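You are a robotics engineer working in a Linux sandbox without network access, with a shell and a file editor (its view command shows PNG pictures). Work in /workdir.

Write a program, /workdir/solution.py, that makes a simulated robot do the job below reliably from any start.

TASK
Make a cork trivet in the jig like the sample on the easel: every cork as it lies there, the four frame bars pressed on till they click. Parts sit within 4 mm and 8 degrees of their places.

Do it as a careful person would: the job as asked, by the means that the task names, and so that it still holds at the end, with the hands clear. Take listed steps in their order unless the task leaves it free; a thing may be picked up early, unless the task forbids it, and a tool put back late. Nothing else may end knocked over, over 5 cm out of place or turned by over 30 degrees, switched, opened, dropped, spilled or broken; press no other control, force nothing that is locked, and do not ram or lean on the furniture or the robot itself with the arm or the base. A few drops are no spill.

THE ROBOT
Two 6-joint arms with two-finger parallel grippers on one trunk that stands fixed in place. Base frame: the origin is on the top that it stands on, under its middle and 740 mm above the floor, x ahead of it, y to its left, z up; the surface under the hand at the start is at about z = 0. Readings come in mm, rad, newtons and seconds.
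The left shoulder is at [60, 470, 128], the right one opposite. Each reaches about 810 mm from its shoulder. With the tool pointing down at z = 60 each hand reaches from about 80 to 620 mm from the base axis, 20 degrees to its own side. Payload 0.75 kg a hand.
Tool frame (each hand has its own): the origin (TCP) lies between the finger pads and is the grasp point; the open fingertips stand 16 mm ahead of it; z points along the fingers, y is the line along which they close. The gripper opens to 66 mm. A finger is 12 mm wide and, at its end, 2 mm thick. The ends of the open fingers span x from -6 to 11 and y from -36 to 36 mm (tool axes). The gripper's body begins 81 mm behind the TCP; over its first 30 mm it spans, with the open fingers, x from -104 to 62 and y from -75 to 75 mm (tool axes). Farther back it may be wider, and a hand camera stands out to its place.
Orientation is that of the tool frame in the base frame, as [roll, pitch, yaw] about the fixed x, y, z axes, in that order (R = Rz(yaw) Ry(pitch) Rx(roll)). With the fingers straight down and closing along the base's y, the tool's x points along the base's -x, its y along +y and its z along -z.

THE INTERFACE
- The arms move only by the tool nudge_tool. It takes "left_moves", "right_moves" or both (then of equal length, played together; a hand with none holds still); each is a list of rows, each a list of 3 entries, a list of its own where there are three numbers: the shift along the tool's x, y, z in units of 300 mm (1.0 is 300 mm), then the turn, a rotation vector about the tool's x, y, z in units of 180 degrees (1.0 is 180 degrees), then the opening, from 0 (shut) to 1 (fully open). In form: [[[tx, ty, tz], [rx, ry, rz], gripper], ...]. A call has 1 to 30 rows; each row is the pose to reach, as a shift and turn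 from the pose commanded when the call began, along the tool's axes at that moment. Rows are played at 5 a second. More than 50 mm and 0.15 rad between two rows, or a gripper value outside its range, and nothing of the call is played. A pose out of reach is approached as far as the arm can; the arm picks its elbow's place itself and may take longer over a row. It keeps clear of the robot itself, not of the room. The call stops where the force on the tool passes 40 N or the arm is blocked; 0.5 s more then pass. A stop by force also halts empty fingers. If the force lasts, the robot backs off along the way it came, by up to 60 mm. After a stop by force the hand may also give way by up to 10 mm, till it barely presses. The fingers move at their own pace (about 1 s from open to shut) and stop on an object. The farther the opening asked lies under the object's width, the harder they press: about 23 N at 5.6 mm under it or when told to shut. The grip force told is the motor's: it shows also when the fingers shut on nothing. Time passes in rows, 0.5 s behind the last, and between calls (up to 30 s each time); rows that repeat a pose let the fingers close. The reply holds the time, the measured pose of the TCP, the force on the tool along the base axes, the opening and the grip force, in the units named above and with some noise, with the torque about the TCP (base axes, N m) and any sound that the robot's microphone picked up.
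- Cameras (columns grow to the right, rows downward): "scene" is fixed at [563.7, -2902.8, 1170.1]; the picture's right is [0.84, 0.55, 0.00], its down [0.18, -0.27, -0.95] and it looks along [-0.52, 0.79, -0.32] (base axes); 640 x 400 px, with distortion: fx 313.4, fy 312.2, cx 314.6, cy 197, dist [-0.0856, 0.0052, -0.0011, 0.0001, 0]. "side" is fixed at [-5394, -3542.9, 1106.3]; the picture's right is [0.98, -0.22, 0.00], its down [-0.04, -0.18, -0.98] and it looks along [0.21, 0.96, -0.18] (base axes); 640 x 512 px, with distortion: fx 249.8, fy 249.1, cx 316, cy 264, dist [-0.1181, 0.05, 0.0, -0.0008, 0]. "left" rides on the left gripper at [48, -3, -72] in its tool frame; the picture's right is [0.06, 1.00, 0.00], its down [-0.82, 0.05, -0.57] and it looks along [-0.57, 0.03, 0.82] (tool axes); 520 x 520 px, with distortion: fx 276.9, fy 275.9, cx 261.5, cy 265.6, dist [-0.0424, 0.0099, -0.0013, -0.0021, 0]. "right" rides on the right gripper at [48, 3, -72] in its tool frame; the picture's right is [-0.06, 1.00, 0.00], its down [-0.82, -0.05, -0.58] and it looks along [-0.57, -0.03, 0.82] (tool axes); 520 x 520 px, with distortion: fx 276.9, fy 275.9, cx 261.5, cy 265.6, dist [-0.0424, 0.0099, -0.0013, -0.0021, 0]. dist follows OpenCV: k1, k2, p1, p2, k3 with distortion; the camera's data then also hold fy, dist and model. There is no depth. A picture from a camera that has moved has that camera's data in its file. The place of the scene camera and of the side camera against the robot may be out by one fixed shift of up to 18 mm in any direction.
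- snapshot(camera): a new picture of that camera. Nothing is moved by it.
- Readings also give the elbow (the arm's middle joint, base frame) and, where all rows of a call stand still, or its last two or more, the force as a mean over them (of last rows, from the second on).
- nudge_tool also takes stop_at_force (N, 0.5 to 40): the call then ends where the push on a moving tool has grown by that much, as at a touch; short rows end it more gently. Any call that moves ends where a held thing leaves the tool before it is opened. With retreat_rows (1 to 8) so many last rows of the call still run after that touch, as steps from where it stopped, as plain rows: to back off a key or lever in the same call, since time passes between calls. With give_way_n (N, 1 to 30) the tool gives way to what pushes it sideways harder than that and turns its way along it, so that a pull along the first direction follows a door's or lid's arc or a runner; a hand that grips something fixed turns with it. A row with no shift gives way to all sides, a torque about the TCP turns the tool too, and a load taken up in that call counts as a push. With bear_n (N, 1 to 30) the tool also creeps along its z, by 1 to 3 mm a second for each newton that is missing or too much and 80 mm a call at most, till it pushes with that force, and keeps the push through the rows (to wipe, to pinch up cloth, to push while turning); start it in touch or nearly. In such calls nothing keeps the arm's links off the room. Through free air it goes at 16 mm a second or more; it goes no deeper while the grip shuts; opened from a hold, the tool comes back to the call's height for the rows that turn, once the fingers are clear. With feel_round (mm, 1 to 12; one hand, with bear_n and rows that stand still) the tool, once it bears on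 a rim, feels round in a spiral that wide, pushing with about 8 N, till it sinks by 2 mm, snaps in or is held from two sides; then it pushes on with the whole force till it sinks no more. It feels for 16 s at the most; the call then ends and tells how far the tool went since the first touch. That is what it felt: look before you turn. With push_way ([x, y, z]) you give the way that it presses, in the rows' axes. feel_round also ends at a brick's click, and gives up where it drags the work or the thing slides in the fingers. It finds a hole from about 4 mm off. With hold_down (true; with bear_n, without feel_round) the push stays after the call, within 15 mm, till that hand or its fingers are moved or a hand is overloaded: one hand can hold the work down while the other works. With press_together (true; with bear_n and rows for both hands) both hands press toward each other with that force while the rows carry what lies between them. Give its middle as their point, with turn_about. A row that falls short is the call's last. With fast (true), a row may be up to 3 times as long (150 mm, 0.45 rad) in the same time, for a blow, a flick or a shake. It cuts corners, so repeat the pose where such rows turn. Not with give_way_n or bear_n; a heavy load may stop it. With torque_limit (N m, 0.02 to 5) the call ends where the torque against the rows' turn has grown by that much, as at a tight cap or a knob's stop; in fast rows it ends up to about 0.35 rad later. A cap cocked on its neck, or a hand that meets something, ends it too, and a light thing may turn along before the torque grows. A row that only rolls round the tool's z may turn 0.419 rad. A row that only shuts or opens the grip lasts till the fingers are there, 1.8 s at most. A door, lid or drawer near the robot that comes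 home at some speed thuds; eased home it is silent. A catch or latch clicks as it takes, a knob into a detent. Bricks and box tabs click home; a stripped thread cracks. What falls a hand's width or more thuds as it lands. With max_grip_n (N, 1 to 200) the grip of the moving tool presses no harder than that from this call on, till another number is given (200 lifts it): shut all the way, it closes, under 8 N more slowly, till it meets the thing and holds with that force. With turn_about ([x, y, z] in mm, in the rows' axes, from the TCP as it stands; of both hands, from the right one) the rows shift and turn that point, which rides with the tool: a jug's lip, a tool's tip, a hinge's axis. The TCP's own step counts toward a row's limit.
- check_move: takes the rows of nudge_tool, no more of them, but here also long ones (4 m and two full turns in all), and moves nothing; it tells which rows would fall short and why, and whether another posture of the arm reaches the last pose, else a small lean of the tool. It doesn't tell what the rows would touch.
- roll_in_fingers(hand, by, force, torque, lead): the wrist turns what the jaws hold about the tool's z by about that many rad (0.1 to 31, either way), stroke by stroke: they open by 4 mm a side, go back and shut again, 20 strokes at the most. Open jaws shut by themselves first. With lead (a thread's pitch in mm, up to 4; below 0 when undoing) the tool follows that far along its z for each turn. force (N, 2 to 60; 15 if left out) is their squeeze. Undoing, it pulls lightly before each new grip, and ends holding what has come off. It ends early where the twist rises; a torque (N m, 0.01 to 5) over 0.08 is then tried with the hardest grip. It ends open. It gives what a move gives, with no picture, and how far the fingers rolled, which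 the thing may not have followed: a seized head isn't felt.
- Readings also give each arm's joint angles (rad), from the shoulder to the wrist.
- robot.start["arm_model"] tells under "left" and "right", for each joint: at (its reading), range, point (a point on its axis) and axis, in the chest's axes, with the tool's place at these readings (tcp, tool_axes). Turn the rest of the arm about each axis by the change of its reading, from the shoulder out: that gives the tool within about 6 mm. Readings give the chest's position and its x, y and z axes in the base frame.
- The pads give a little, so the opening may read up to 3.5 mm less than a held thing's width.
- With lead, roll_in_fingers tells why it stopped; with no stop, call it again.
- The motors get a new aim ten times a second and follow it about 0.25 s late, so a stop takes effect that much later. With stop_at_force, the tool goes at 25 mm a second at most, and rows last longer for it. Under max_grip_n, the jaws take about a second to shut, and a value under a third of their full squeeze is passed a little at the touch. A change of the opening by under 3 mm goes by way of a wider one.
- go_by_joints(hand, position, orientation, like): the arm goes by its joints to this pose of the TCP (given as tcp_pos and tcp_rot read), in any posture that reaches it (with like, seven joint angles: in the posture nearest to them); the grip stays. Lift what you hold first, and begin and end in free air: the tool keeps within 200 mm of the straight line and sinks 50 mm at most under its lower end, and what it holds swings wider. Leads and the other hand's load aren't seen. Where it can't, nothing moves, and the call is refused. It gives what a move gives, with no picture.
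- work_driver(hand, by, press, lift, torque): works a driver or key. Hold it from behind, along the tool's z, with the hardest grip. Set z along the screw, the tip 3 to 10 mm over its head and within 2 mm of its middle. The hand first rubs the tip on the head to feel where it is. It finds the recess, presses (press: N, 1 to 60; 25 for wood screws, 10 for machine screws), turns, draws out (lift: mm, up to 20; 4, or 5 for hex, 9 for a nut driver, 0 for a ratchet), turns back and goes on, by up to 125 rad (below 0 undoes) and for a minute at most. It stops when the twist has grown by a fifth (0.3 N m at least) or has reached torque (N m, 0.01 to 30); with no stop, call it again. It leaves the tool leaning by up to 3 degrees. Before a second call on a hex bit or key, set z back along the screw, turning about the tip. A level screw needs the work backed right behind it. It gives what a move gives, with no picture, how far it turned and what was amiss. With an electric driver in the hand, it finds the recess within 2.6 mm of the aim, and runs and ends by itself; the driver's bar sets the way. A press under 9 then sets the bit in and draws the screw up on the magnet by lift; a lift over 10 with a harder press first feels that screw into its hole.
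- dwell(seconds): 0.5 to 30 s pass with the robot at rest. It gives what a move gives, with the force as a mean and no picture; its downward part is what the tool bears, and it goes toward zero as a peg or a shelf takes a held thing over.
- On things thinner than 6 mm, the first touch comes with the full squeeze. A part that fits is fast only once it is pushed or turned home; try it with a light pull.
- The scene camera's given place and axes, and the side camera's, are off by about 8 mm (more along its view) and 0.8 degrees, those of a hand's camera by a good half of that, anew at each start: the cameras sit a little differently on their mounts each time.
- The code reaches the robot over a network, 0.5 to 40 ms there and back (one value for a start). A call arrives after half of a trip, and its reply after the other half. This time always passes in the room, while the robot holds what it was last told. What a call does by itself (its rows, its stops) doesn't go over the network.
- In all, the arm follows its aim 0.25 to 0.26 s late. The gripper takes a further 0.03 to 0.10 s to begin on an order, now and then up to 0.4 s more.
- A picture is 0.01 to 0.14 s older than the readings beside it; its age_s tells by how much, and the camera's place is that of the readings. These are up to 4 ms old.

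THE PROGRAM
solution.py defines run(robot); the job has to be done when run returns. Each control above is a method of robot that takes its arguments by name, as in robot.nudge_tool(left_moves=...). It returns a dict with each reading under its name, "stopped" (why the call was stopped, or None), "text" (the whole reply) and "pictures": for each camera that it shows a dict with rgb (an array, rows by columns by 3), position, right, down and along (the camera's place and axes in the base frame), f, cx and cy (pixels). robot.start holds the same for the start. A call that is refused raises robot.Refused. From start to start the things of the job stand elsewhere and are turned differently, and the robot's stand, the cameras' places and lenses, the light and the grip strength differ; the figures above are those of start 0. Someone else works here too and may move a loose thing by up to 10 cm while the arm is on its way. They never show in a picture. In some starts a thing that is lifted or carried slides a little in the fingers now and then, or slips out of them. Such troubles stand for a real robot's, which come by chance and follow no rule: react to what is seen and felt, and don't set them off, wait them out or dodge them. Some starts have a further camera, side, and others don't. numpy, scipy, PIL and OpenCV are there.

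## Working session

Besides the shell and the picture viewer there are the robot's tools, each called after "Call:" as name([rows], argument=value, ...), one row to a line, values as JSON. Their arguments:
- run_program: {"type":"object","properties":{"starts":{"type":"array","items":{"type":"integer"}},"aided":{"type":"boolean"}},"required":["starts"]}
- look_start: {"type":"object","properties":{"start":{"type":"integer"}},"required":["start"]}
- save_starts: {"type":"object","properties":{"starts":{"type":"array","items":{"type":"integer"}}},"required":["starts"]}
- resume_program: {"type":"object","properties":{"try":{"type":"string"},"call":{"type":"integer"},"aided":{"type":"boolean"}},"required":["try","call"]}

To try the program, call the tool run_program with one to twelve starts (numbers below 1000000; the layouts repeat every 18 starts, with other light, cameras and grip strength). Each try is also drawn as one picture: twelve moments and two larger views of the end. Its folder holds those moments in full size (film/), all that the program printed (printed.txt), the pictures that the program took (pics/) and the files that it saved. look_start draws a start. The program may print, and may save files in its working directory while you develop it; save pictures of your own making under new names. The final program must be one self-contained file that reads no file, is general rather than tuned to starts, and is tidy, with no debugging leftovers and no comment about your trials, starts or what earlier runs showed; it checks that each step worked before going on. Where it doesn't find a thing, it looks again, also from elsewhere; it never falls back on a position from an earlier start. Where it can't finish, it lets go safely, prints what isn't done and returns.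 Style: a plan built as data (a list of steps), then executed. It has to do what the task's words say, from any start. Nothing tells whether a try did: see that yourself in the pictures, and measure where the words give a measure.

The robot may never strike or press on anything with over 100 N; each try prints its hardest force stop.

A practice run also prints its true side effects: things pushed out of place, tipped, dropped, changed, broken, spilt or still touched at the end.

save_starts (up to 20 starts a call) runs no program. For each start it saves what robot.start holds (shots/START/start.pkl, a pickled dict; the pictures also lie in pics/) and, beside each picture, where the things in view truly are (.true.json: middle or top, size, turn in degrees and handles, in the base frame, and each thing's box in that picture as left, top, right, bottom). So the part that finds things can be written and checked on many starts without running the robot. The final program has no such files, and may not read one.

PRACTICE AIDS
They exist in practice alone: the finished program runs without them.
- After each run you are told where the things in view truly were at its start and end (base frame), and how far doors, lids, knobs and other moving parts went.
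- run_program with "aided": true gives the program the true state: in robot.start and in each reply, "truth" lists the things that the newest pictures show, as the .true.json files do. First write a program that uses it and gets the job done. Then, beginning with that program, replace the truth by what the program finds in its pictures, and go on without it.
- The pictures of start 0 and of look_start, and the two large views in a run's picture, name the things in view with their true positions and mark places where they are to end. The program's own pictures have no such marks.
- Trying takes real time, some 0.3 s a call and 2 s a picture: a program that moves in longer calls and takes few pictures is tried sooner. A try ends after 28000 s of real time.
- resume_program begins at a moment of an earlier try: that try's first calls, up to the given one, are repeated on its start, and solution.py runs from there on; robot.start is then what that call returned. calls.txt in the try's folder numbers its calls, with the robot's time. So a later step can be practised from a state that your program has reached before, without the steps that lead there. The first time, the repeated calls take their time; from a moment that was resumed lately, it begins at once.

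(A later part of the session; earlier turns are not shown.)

View /workdir/v/a.png

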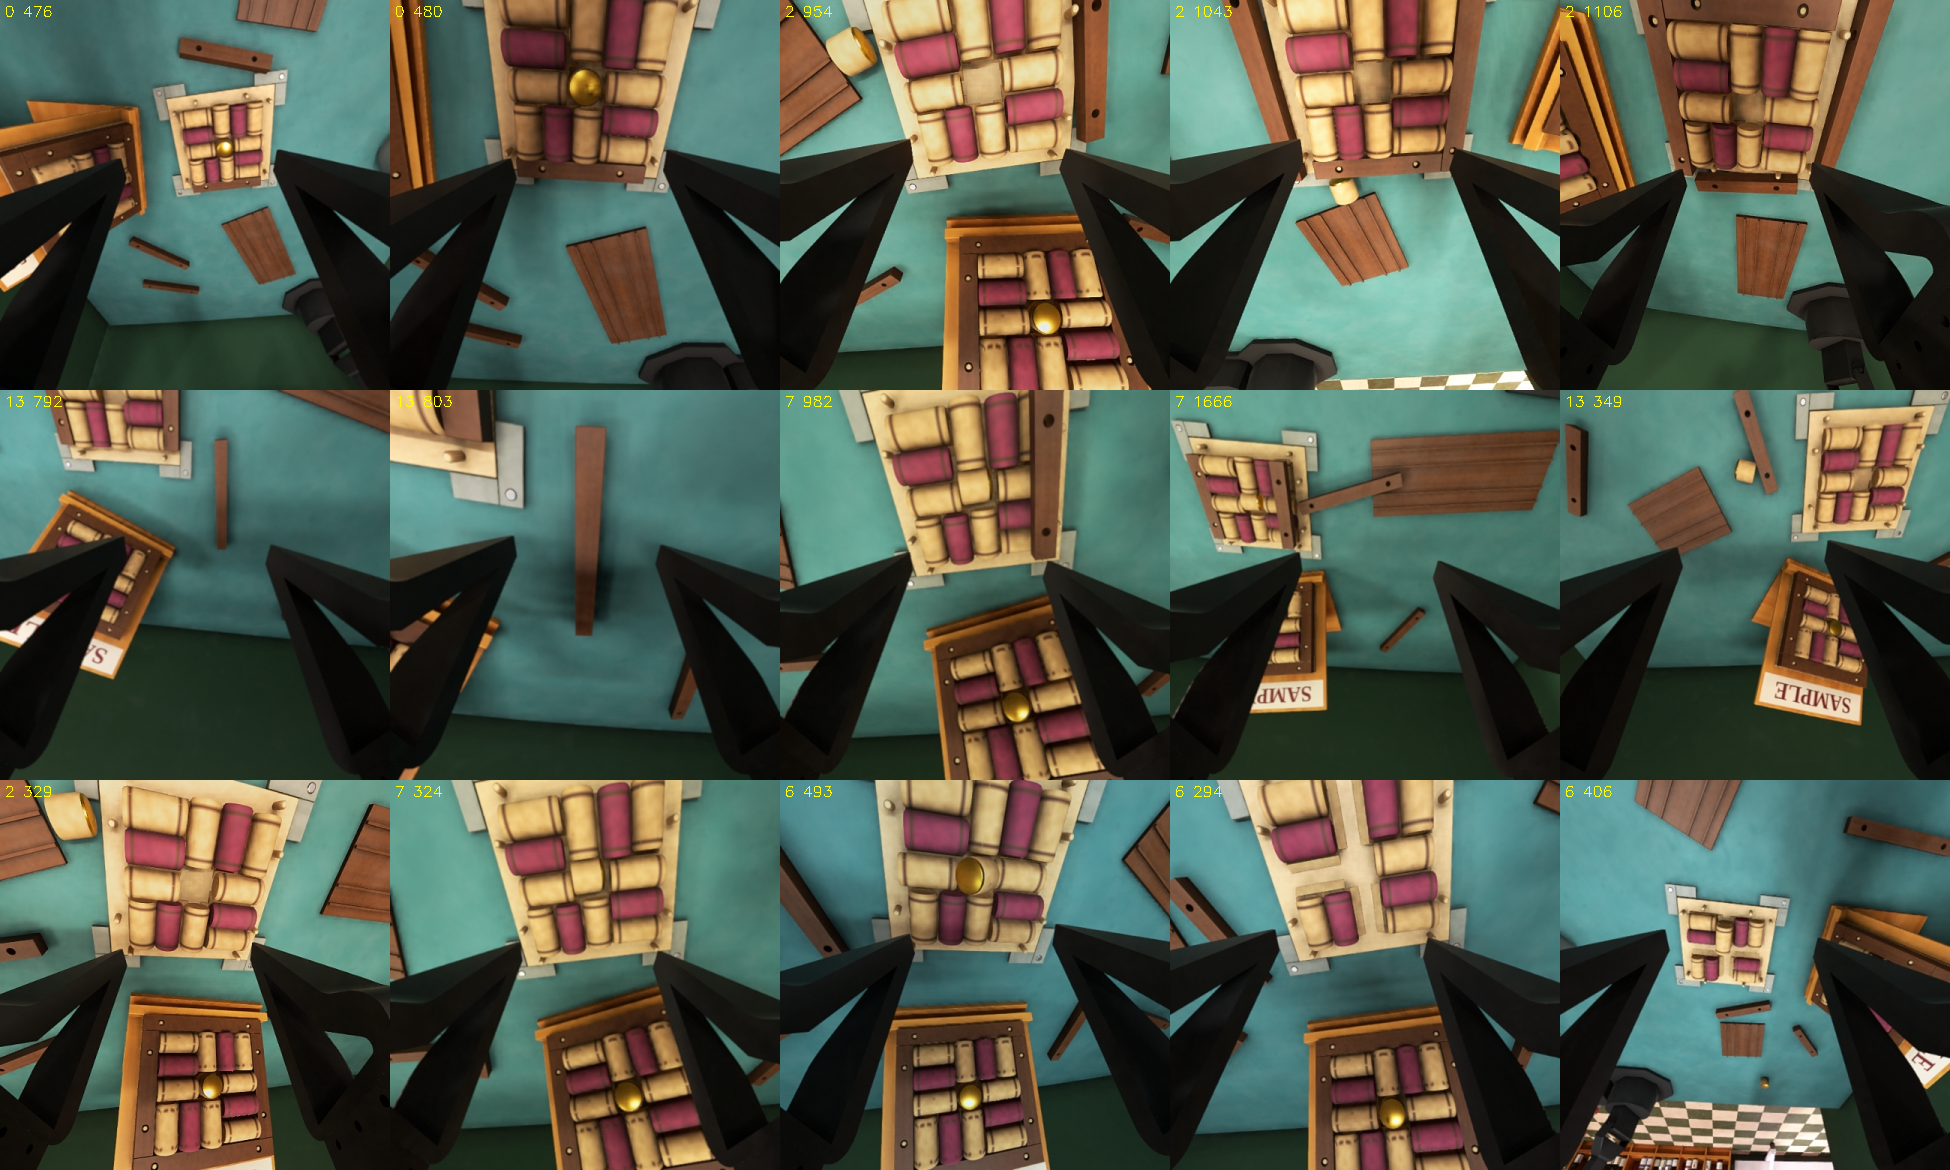

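```bash
cd /workdir && ls && wc -l src/*.py && cat src/p9*.py
```

```text
a1.py
a2.py
a3.py
a4.py
a5.py
a6.py
a7.py
a8.py
a9.py
bars.pkl
build.py
cols.py
core.py
d1.py
d2.py
d3.py
d3_body.py
d4.py
d5.py
devlib.py
e1.py
e2.py
e3.py
e4.py
e5.py
e6.py
ed.py
kin.py
leads.py
mkstate.py
montage.py
off2.py
offline.py
ortho.py
pics
poses12.pkl
poses6.pkl
poses8.pkl
q1.py
q2.py
q3.py
q4.py
q5.py
q6.py
q7.py
q8.py
q9.py
recs.py
runs
scenes.pkl
shots
sm.py
solution.py
src
src_020
src_old
start0
state_blob.py
t1.py
t2.py
t3.py
t4.py
t5.py
t6.py
t7.py
u1.py
u2.py
u3.py
u4.py
u5.py
u6.py
u7.py
u8.py
u9.py
v
vis0.py
   28 src/dev.py
   80 src/p1_geometry.py
  217 src/p2_arm.py
  180 src/p3_pictures.py
  148 src/p4_board.py
  125 src/p5_room.py
  218 src/p6_search.py
  200 src/p7_closeups.py
  161 src/p8_plans.py
  534 src/p9_job.py
 1891 total
# ---------------------------------------------------------------------------- the job

MOST_TRIES = 5
ON_PEGS = 12.0                          # a bar less high than this over its seat has the pegs in its holes


@dataclass
class Step:
    """One thing to do: a method of the job and, for most, a kind of part and its pose on the board."""
    action: str
    name: str
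    kind: str = None
    place: np.ndarray = None
    after: "Step" = None                # a step without which this one makes no sense
    done: bool = False
    tries: int = 0

    @property
    def due(self):
        return not self.done and self.tries < MOST_TRIES and (self.after is None or self.after.done)


def make_plan(colours, bars):
    """The corks, the inner ones last so that the fingers have room; then the frame, the short bars first."""
    quarters, sides = ("far left", "near left", "near right", "far right"), ("far", "left", "near", "right")
    plan = [Step("put", f"laying the {row} cork of the {quarters[k]} quarter", colours[3 * k + n], GROOVES[3 * k + n])
            for n, row in ((1, "middle"), (0, "outer"), (2, "inner")) for k in range(4)]
    plan += [Step("put", "standing the gold-capped cork", "gold", GOLD_PLACE), Step("inspect", "checking the corks")]
    order = sorted(range(4), key=lambda k: bars[k] == "long")
    setting = {k: Step("put", f"setting the {sides[k]} bar on its pegs", bars[k], BAR_PLACES[k]) for k in order}
    plan += setting.values()
    plan += [Step("press", f"pressing the {sides[k]} bar home", bars[k], BAR_PLACES[k], setting[k]) for k in order[::-1]]
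    return plan + [Step("inspect", "checking the trivet")]


def sits_well(kind, offset):
    """Whether a cork at this pose, taken from its place, can stay as it is."""
    x, y, z = offset[:3, 3]
    if kind in CORKS:
        return abs(x) < 3 and -1.8 < y < 5.5 and abs(z) < 3 and abs(yaw_of(offset)) < 0.1
    return np.hypot(x, y) < 3.5 and abs(z) < 4


class Job:
    def __init__(self, robot):
        self.arms = [Arm(robot, side) for side in ("left", "right")]
        self.calibration = Calibration(self.arms)
        self.room = Room(self.arms)
        self.loose = []                 # the parts last seen lying about
        self.planner = Planner(self.room, self.loose)
        self.plan = [Step("get_ready", "finding the jig, the sample and the parts")]
        self.active = None              # the arm at work; the other one is parked
        self.table = None               # the table's least and greatest x and y
        self.overview = None
        self.mishaps = []               # where the hand was when something went wrong
        self.letdowns = []              # parts that a close look did not bear out, in this try of a step

    @property
    def board(self):
        return self.calibration.board

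    @property
    def hidden(self):
        return apply(self.room.easel, EASEL_CORNERS)

    @property
    def clicks(self):
        return sum(arm.clicks for arm in self.arms)

    @property
    def seated(self):
        """The steps whose parts are on the board."""
        return [step for step in self.plan if step.action == "put" and step.done]

    @property
    def all_clicked(self):
        return 0 < len(self.bars()) <= self.clicks

    def bars(self, *more):
        """The bars on the board, and those of more steps, in the board's frame."""
        return [Part(step.kind, step.place) for step in self.seated + list(more) if step.kind in BARS]

    def off_board(self, part):
        return np.abs(apply(inverse(self.board), part.place)[:2]).max() > BOARD_HALF + 5

    # ------------------------------------------------------------------------ moving and looking

    def park(self, arm):
        self.room.travel(arm, hand_pose((330, arm.outward * 400, 280)))

    def travel(self, arm, pose):
        if self.active not in (None, arm):
            self.park(self.active)
        self.active = arm
        self.room.travel(arm, pose)

    def pictures_from(self, arm, poses):
        """Pictures from those of these poses that the arm can get to."""
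        for pose in poses:
            if pose is not None and self.room.room_at(arm, pose) > 10:
                with suppress(Trouble):
                    arm.grip = 1.0
                    self.travel(arm, pose)
                    yield Picture(arm)

    def pictures_of(self, arm, point, distance, angles):
        """Pictures of a point with the hand at these yaws (towards its own side) and tilts."""
        return self.pictures_from(arm, (self.room.viewpoint(arm, point, distance, [arm.outward * yaw], tilt)
                                        for yaw, tilt in angles))

    def overhead_pictures(self, arm):
        return self.pictures_from(arm, [hand_pose((290, arm.outward * 240, 490), 0, tilt) @ shift(z=215)
                                        for tilt in (0.5, 0.05, -0.4)])

    def arms_for(self, point):
        """Both arms, the one that is handier for this point first."""
        return sorted(self.arms, key=lambda arm: norm(arm.shoulder[:2] - point[:2]) - 150 * (arm is self.active))

    # ------------------------------------------------------------------------ getting ready

    def calibrate(self, arm):
        """Looks at the fingers, and at the board from above and from three sides; returns the pictures."""
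        pictures = []
        above = [hand_pose((x, arm.outward * y, 270)) for x, y in ((270, 70), (330, 20), (220, 20), (300, 160))]
        for picture in self.pictures_from(arm, above):
            pictures.append(picture)
            if self.calibration.see_fingers(picture) & self.calibration.see_board(picture):
                break
        if not self.calibration.sightings_by(arm):
            raise Trouble("the board is not to be seen")
        angles = ((-1.5, 0), (-0.7, -0.2), (0.9, 0.1), (0.3, -0.2), (-1.1, 0.2), (0, 0.2), (-2.0, 0))
        for picture in self.pictures_of(arm, self.board[:3, 3], 278, angles):
            pictures.append(picture)
            if self.calibration.see_board(picture) and self.calibration.sightings_by(arm) >= 4:
                return pictures
        raise Trouble("the board is seen from too few sides")

    def get_ready(self, step):
        """Calibrates both arms, maps the table, reads the sample and draws up the rest of the plan."""
        for arm in self.arms:
            with suppress(Trouble):
                arm.slide(raised(arm.pose, max(0, 280 - arm.pose[2, 3])), 30)
            self.park(arm)
        pictures, close = [], []
        for arm in self.arms:
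            pictures += self.overhead_pictures(arm)
            self.calibration.see_fingers(pictures[-2])
            pictures += self.calibrate(arm)
        self.room.easel = find_easel(pictures)
        edges, self.room.walls = find_table(pictures, self.board[:2, 3], self.hidden)
        self.table = (-80, 20 - edges[2][1]), (edges[0][1], edges[1][1])
        for arm in self.arms[::-1]:
            for picture in self.pictures_of(arm, self.board[:3, 3], 105, ((-0.2, 0.1), (-1.5, 0.1))):
                self.calibration.see_board(picture)
                close.append(picture)
        self.room.easel = find_easel(pictures)
        self.take_stock(pictures)
        self.plan += make_plan(self.read_colours(pictures), read_pegs(close, self.board))
        LOG("plan", "".join(step.kind[0] for step in self.plan if step.kind), self.board[:2, 3], self.room.easel[:2, 3])  # dev

    def read_colours(self, pictures):
        """The sample's colours; while any is in doubt, the hands look at it from before its face."""
        middle = sample_frame(self.room.easel)[:3, 3]
        angles = [(yaw + np.pi, tilt) for tilt in (0, 0.3) for yaw in (0.4, -0.4)] + [(0, -0.9), (0.4, -0.9)]
        more = (picture for arm in self.arms_for(middle) for picture in self.pictures_of(arm, middle, 220, angles))
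        while None in (colours := read_sample(pictures, self.room.easel)):
            pictures = pictures + [next(more, None)]
            if pictures[-1] is None:
                raise Trouble("the sample cannot be made out")
        return colours

    # ------------------------------------------------------------------------ keeping track of the parts

    def note(self, view):
        """Notes the parts that a view shows off the board, in place of those noted there before."""
        parts = [part for part in find_parts(view, PATTERNS, 0.48) if self.off_board(part)]
        for part in parts:
            letdowns = sum(other.kind == part.kind and norm((other.place - part.place)[:2]) < 10 for other in self.letdowns)
            part.score = min(part.score, LIKELY) if letdowns else part.score
            known = [other for other in self.loose if other.overlaps(part)]
            if letdowns < 2 and (part.score > LIKELY or all(other.score < part.score for other in known)):
                self.loose[:] = [other for other in self.loose if other not in known] + [part]
        LOG("  noted", " ".join(f"{p.kind[0]}({p.place[0]:.0f},{p.place[1]:.0f}){100 * p.score:.0f}" for p in parts))  # dev

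    def take_stock(self, pictures):
        self.overview = TopView(pictures, *self.table, 3, self.hidden)
        self.note(self.overview)

    def view_around(self, picture, point, reach):
        return TopView([picture], point[:2] - reach, point[:2] + reach, 2.0, self.hidden)

    def missing(self, kind):
        """Whether more parts of this kind are still needed than are known to lie about."""
        needed = sum(step.action == "put" and step.kind == kind and not step.done for step in self.plan)
        return needed > sum(part.kind == kind and part.score > LIKELY for part in self.loose)

    def audit(self):
        """Looks over the board, and notes which parts sit in their places and which lie astray."""
        middle = self.board[:3, 3]
        angles = ((-0.2, 0.1), (-1.7, 0.1), (1.3, 0.1), (-0.9, 0.1), (0.6, 0.1))
        looks = (picture for arm in self.arms_for(middle) for picture in self.pictures_of(arm, middle, 120, angles))
        pictures = list(itertools.islice(looks, 3))
        for step in self.plan:
            if step.action == "put" and not (step.kind in BARS and self.all_clicked):
                step.done = self.check(step, itertools.chain(pictures, self.closer_looks(step) if step.done else []))
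        self.loose[:] = [part for part in self.loose if not part.astray]
        view = TopView(pictures, middle[:2] - 190, middle[:2] + 190, 2.0)
        seated = [Part(step.kind, self.board @ step.place) for step in self.seated]
        NOTE("audit", q=[p.q for p in pictures], errors=[a.errors.copy() for a in self.arms], board=self.board, known=[(p.kind, p.pose) for p in seated + self.loose], missing=list(filter(self.missing, PATTERNS)))  # dev
        for kind in filter(self.missing, PATTERNS):
            self.loose += find_strays(view, kind, seated + self.loose)
        LOG("  audit", len(seated), [(p.kind, to_twist(p.pose)) for p in self.loose if p.astray])  # dev

    def search(self):
        """Looks bit by bit: where things went wrong, at the whole table from above, at the board, then closer."""
        (near, right), (far, left) = self.table
        for point in self.mishaps[::-1][:2]:
            yield self.look_at(point)
        yield self.take_stock([picture for arm in self.arms for picture in self.overhead_pictures(arm)])
        yield self.audit()
        for y, x in itertools.product(np.linspace(right + 130, left - 130, 5), (far - 130, (near + far) / 2, near + 150)):
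            yield self.look_at(np.array([x, y, 0]))

    def look_at(self, point):
        angles = [(yaw, tilt) for tilt in (0, -0.5) for yaw in (0, -1.5, 1.5, np.pi)]
        pictures = (picture for arm in self.arms_for(point) for picture in self.pictures_of(arm, point, 250, angles))
        for picture in itertools.islice(pictures, 2):
            self.note(self.view_around(picture, point, 220))

    def candidate(self, kind, goal):
        """The nearest part of this kind that is known; where none is, it is searched for."""
        for _ in itertools.chain([None], self.search()):
            parts = [part for part in self.loose if part.kind == kind]
            if parts:
                return min(parts, key=lambda part: (not part.astray, part.score <= LIKELY, norm(part.place - goal[:3, 3])))
        raise Trouble("no such part is to be found")

    def free_spots(self, kind):
        """Poses on the table with room for such a part and the fingers."""
        view, (x, y, z) = self.overview, HALF_SIZE[kind]
        free = view.map("table", (0,)) > 0.6
        for part in self.loose:
            free &= ~part.covers(view.places, 0)
        room = cv2.distanceTransform(free.astype(np.uint8), cv2.DIST_L2, 3) * view.step
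        outline = box_points(np.linspace(-x, x, 5), [-y, y], [0])
        spots = [planar(*place, z) for place in box_points(range(60, 520, 24), range(-400, 401, 24), np.arange(6) * np.pi / 6)]
        gaps = view.at(room, np.array([apply(spot, outline) for spot in spots])).min(1)
        return [spot for spot, gap in zip(spots, gaps) if gap > 24]

    # ------------------------------------------------------------------------ taking

    def sight(self, picture, part):
        """The exact pose of a part that should lie about here, or None."""
        view = self.view_around(picture, part.place, max(HALF_SIZE[part.kind]) + 45)
        guesses = [part]
        for guess in find_parts(view, [part.kind], 0.4):
            if norm((guess.place - part.place)[:2]) < 20 and not part.astray:
                yaw = yaw_of(part.pose) + wrap(yaw_of(guess.pose) - yaw_of(part.pose), np.pi) * (part.kind != "gold")
                guesses.insert(-1, Part(part.kind, planar(*guess.place[:2], yaw, part.place[2])))
        poses = (measure_lying(picture, guess) for guess in guesses)
        return next((pose for pose in poses if pose is not None), None)

    def approach(self, kind, goal):
        """Brings a hand over a part of this kind, following it if it was moved; returns the move for it."""
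        for _ in range(8):
            part = self.candidate(kind, goal)
            move = self.planner.first_move(part, goal, self.free_spots)
            if move is None:
                self.loose.remove(part)
                self.letdowns.append(part)
                continue
            LOG("  move", move.arm.side, move.cost, move.final, part.place, part.score)  # dev
            move.arm.grip = 1.0
            self.travel(move.arm, raised(move.taking, HOVER))
            picture = Picture(move.arm)
            NOTE("hover", kind=kind, guess=part.pose, errors=move.arm.errors.copy(), board=self.board)  # dev
            pose = self.sight(picture, part)
            if pose is None:
                self.loose.remove(part)
                self.letdowns.append(part)
                self.mishaps.append(part.place)
                self.planner.failures.append((move.arm, move.taking))
                self.note(self.view_around(picture, part.place, 170))
                continue
            turned = angle_between(pose, part.pose) > 0.2
            part.pose, part.score = pose, 1.0
            if not turned and self.planner.effort_to_take(move.arm, part, move.taking) < move.cost + 1.5:
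                return move
            LOG("  replan", turned, self.planner.effort_to_take(move.arm, part, move.taking))  # dev
        raise Trouble("no such part could be got at")

    def take(self, move):
        arm, part = move.arm, move.part
        arm.grip = (part.width + FINGER_ROOM) / FULL_OPENING
        arm.settle(raised(move.taking, 24), 1.5, 12)
        pose = measure_lying(Picture(arm), part)
        NOTE("near", kind=part.kind, guess=part.pose, errors=arm.errors.copy(), board=self.board)  # dev
        if pose is None or norm((pose - part.pose)[:2, 3]) > 6:
            raise Trouble("the part is not where it was")
        part.pose = pose
        if arm.settle(move.taking, 1.3, 5) > 4:
            raise Trouble("the fingers do not get down to the part")
        arm.set_opening(0)
        LOG("  gripped", arm.opening, (arm.pose - move.taking)[:3, 3])  # dev
        if not -4.5 < arm.opening - part.width < 1.5:
            raise Trouble("the fingers have not closed on the part as they should")
        self.loose.remove(part)
        arm.load = Part(part.kind, move.held)
        arm.slide(raised(move.taking, HOVER), 10)
        if part.kind in BARS:
            self.see_load(arm, Picture(arm))

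    # ------------------------------------------------------------------------ putting

    def see_load(self, arm, picture):
        """Checks that the hand still has its part, and notes how that lies in the fingers now."""
        NOTE("held", kind=arm.load.kind, guess=arm.load.pose, errors=arm.errors.copy(), board=self.board)  # dev
        if arm.opening < arm.load.width - 5:
            raise Trouble("the part has slipped out of the fingers")
        pose = measure_held(picture, arm.load)
        if pose is not None:
            arm.load.pose = pose

    def aim(self, move, board=None):
        """The hand's pose with its part at the goal, and the board's pose, as the camera sees them now."""
        picture = Picture(move.arm)
        self.see_load(move.arm, picture)
        if board is None:
            board = measure_board(picture, self.board, self.bars())
        else:
            board = measure_board(picture, board, self.bars(), 0.3)
        return board @ inverse(self.board) @ move.goal @ inverse(move.arm.load.pose), board

    def let_go(self, arm):
        """Opens just enough to free the part, rises and opens wide."""
        width, arm.load = arm.load.width, None
        arm.set_opening(width + 5)
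        hand = arm.pose
        arm.slide(raised(hand, 22), 5)
        arm.grip = 1.0
        arm.slide(raised(hand, HOVER), 10)
        arm.set_opening(FULL_OPENING)

    def lay_down(self, arm, spot):
        """Lays the held part on the table."""
        self.travel(arm, raised(spot @ inverse(arm.load.pose), HOVER))
        self.see_load(arm, Picture(arm))
        kind, hand = arm.load.kind, spot @ inverse(arm.load.pose)
        arm.settle(raised(hand, 15), 2.5, 10)
        arm.slide(hand, 4)
        self.loose.append(Part(kind, planar(*spot[:2, 3], yaw_of(spot), HALF_SIZE[kind][2])))
        self.let_go(arm)

    def seat_cork(self, move, place):
        """Lowers a cork into its groove, or the gold-capped one into its hollow."""
        arm = move.arm
        self.travel(arm, raised(move.goal @ inverse(arm.load.pose), HOVER))
        hand, board = self.aim(move)
        arm.settle(raised(hand, 26), 1.5, 10)
        hand, board = self.aim(move, board)
        if arm.load.kind in CORKS:      # a little out from the groove's end wall
            hand = shift(*1.1 * (board @ place)[:3, 1]) @ hand
        arm.settle(raised(hand, 24), 0.7)
        arm.slide(raised(hand, 0.5 if arm.load.kind in CORKS else 3), 4)
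        LOG("  down", (arm.pose - hand)[:3, 3])  # dev
        if (arm.pose - hand)[2, 3] > 8:
            raise Trouble("the cork does not go down into its place")

    def seat_bar(self, move, place):
        """Brings a bar in from outside, past the corks' ends, and lowers it till the pegs are in its holes."""
        arm, hand, out = move.arm, move.goal @ inverse(move.arm.load.pose), (self.board @ place)[:3, 1]

        def beside(outward, height):
            return shift(*outward * out) @ raised(hand, height)

        self.travel(arm, raised(hand, HOVER))
        for bias in (0.2, 0.2, 0.9, -0.5, 0.2, 0.2):
            arm.slide(beside(-18, 42), 10)      # from here the bar does not hide the board's rim
            hand, board = self.aim(move)
            arm.slide(beside(6, 40), 10)
            arm.settle(beside(6, 21), 1.5, 8)
            hand, board = self.aim(move, board)
            arm.settle(beside(bias, 20), 0.5, 2)
            arm.slide(beside(bias, 11), 3, learn=False)
            LOG("  down", (inverse(board @ place) @ arm.pose @ arm.load.pose)[:3, 3], arm.reading[arm.side + "_ft_force"])  # dev
            if (arm.pose - hand)[2, 3] < 13.5:
                arm.slide(beside(bias, 8), 3, learn=False)
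                self.see_load(arm, Picture(arm))
                height = apply(inverse(board) @ arm.pose @ arm.load.pose, holes(arm.load.kind))[:, 2].max() - BAR_TOP
                LOG("  bar at", to_twist(inverse(board @ place) @ arm.pose @ arm.load.pose), height)  # dev
                if height < ON_PEGS:
                    return
            arm.slide(beside(bias, 40), 6, learn=False)
        raise Trouble("the bar does not go onto its pegs")

    def check(self, step, pictures):
        """Whether the pictures show the step's cork sitting well, or both pegs in the holes of its bar."""
        pegs = np.zeros(2, bool)
        for picture in pictures:
            place = measure_board(picture, self.board, self.bars(step)) @ step.place
            NOTE("seated", kind=step.kind, guess=place, errors=picture.arm.errors.copy(), board=self.board)  # dev
            if step.kind in BARS:
                pegs |= pegs_showing(picture, step.kind, place)
                if pegs.all():
                    return True
            elif (pose := measure_seated(picture, step.kind, place)) is not None:
                LOG("  sits", step.name, to_twist(inverse(place) @ pose))  # dev
                if sits_well(step.kind, inverse(place) @ pose):
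                    return True
        return False

    def closer_looks(self, step):
        point = (self.board @ step.place)[:3, 3]
        angles = [(yaw, 0.1) for yaw in (-0.2, -1.7, 1.3, -0.9)]
        pictures = (picture for arm in self.arms_for(point) for picture in self.pictures_of(arm, point, 80, angles))
        return itertools.islice(pictures, 3)

    def put(self, step):
        """Fetches a part and seats it, by way of the table if no one grip will do."""
        for _ in range(4):
            move = self.approach(step.kind, self.board @ step.place)
            try:
                self.take(move)
                if move.final:
                    (self.seat_bar if step.kind in BARS else self.seat_cork)(move, step.place)
                    self.let_go(move.arm)
                    break
                self.lay_down(move.arm, move.goal)
            except Trouble:
                self.planner.failures.append((move.arm, move.arm.pose))
                raise
        else:
            raise Trouble("the part cannot be brought within reach")
        if not self.check(step, itertools.chain([Picture(move.arm)], self.closer_looks(step))):
            raise Trouble("the part is not seen sitting in its place")

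    def press(self, step):
        """Presses on a bar with shut fingers until it clicks: in its middle, or on later tries beside that."""
        if self.all_clicked:
            return
        along = (0, 0, -0.6, 0.6, 0)[step.tries - 1] * PEG_PLACE[step.kind]
        arm, top = self.planner.pressing(apply(self.board @ step.place, [along, 0, 8]), self.active)
        arm.grip, clicks = 1.0, self.clicks
        self.travel(arm, raised(top, HOVER))
        top = measure_board(Picture(arm), self.board, self.bars()) @ inverse(self.board) @ top
        arm.set_opening(0)
        arm.settle(raised(top, 19), 1.5)
        arm.slide(raised(top, 5), 4, learn=False)
        LOG("  touch", (arm.pose - top)[:3, 3])  # dev
        if (arm.pose - top)[2, 3] > 10.5:
            raise Trouble("the bar stands too high to be on its pegs")
        for depth in (8, 16):
            path = arm.line(raised(top, -depth), 5)
            arm.follow(path + path[-1:], learn=False)
            LOG("  press", depth, (arm.pose - top)[:3, 3], arm.reading[arm.side + "_ft_force"], self.clicks)  # dev
            if self.clicks > clicks:
                break
        arm.slide(raised(top, HOVER), 8, learn=False)

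    def inspect(self, step):
        """Checks all that is on the board; what does not sit well, or has not clicked, is to be done again."""
        finished = [other for other in self.plan if other.done]
        self.audit()
        for other in finished:
            if other.action == "press" and not self.all_clicked:
                other.done = False
        faults = [other.name for other in finished if not other.done]
        if faults:
            raise Trouble("to be done again: " + ", ".join(faults))

    # ------------------------------------------------------------------------ running the plan

    def recover(self, step):
        """Gets the working hand clear, lays what it still holds on the table, and looks at what has happened."""
        arm = self.active
        point = arm.pose[:3, 3] * [1, 1, 0]
        self.mishaps.append(point)
        if arm.load is not None and arm.opening < arm.load.width - 5:
            arm.load = None
        if arm.load is None and arm.grip == 0 and arm.opening > 3:
            with suppress(Trouble):
                arm.set_opening(arm.opening + 6)
        with suppress(Trouble):
            arm.slide(raised(arm.pose, max(0, 20 + HOVER - arm.pose[2, 3])), 8, learn=False)
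        if arm.load is not None:
            self.lay_down(arm, self.planner.nearest_spot(arm, self.free_spots(arm.load.kind)))
        if step.kind is not None:
            if self.missing(step.kind):
                self.look_at(point)
            if self.missing(step.kind) or norm(point - self.board[:3, 3]) < 200:
                self.audit()

    def execute(self):
        while step := next((step for step in self.plan if step.due), None):
            step.tries += 1
            self.letdowns.clear()
            LOG("STEP", step.name, step.kind)  # dev
            NOTE("state", **self.dump())  # dev
            try:
                getattr(self, step.action)(step)
                step.done = True
            except Trouble as trouble:
                print(f"Trouble with {step.name}: {trouble}.")
                LOG("TROUBLE", trouble)  # dev
                for _ in range(3):
                    with suppress(Trouble):
                        self.recover(step)
                        break

    def dump(self):  # dev
        return dict(errors=[a.errors.copy() for a in self.arms], band=[a.band.copy() for a in self.arms], board=self.board,  # dev
                    easel=self.room.easel, walls=self.room.walls, table=self.table, active=self.active and self.active.side,  # dev
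                    loose=[(p.kind, p.pose, p.score) for p in self.loose], plan=[{**vars(s), "after": None} for s in self.plan],  # dev
                    commands=[a.command for a in self.arms], colours=[a.table_colours[-8:] for a in self.arms], mishaps=list(self.mishaps),  # dev
                    clicks=self.clicks, grips=[a.grip for a in self.arms])  # dev

    def finish(self):
        """Leaves both hands empty and clear, and tells what is not done."""
        for arm in self.arms:
            with suppress(Trouble):
                if arm.load is not None:
                    arm.slide(raised(arm.pose, HALF_SIZE[arm.load.kind][2] + 5 - apply(arm.pose, arm.load.place)[2]), 5)
                    self.let_go(arm)
            with suppress(Trouble):
                arm.grip = 1.0
                self.park(arm)
        undone = [step.name for step in self.plan if not step.done]
        print("Not done: " + "; ".join(undone) + "." if undone else "The trivet is finished.")


def run(robot):
    job = Job(robot)
    job.execute()
    job.finish()
```

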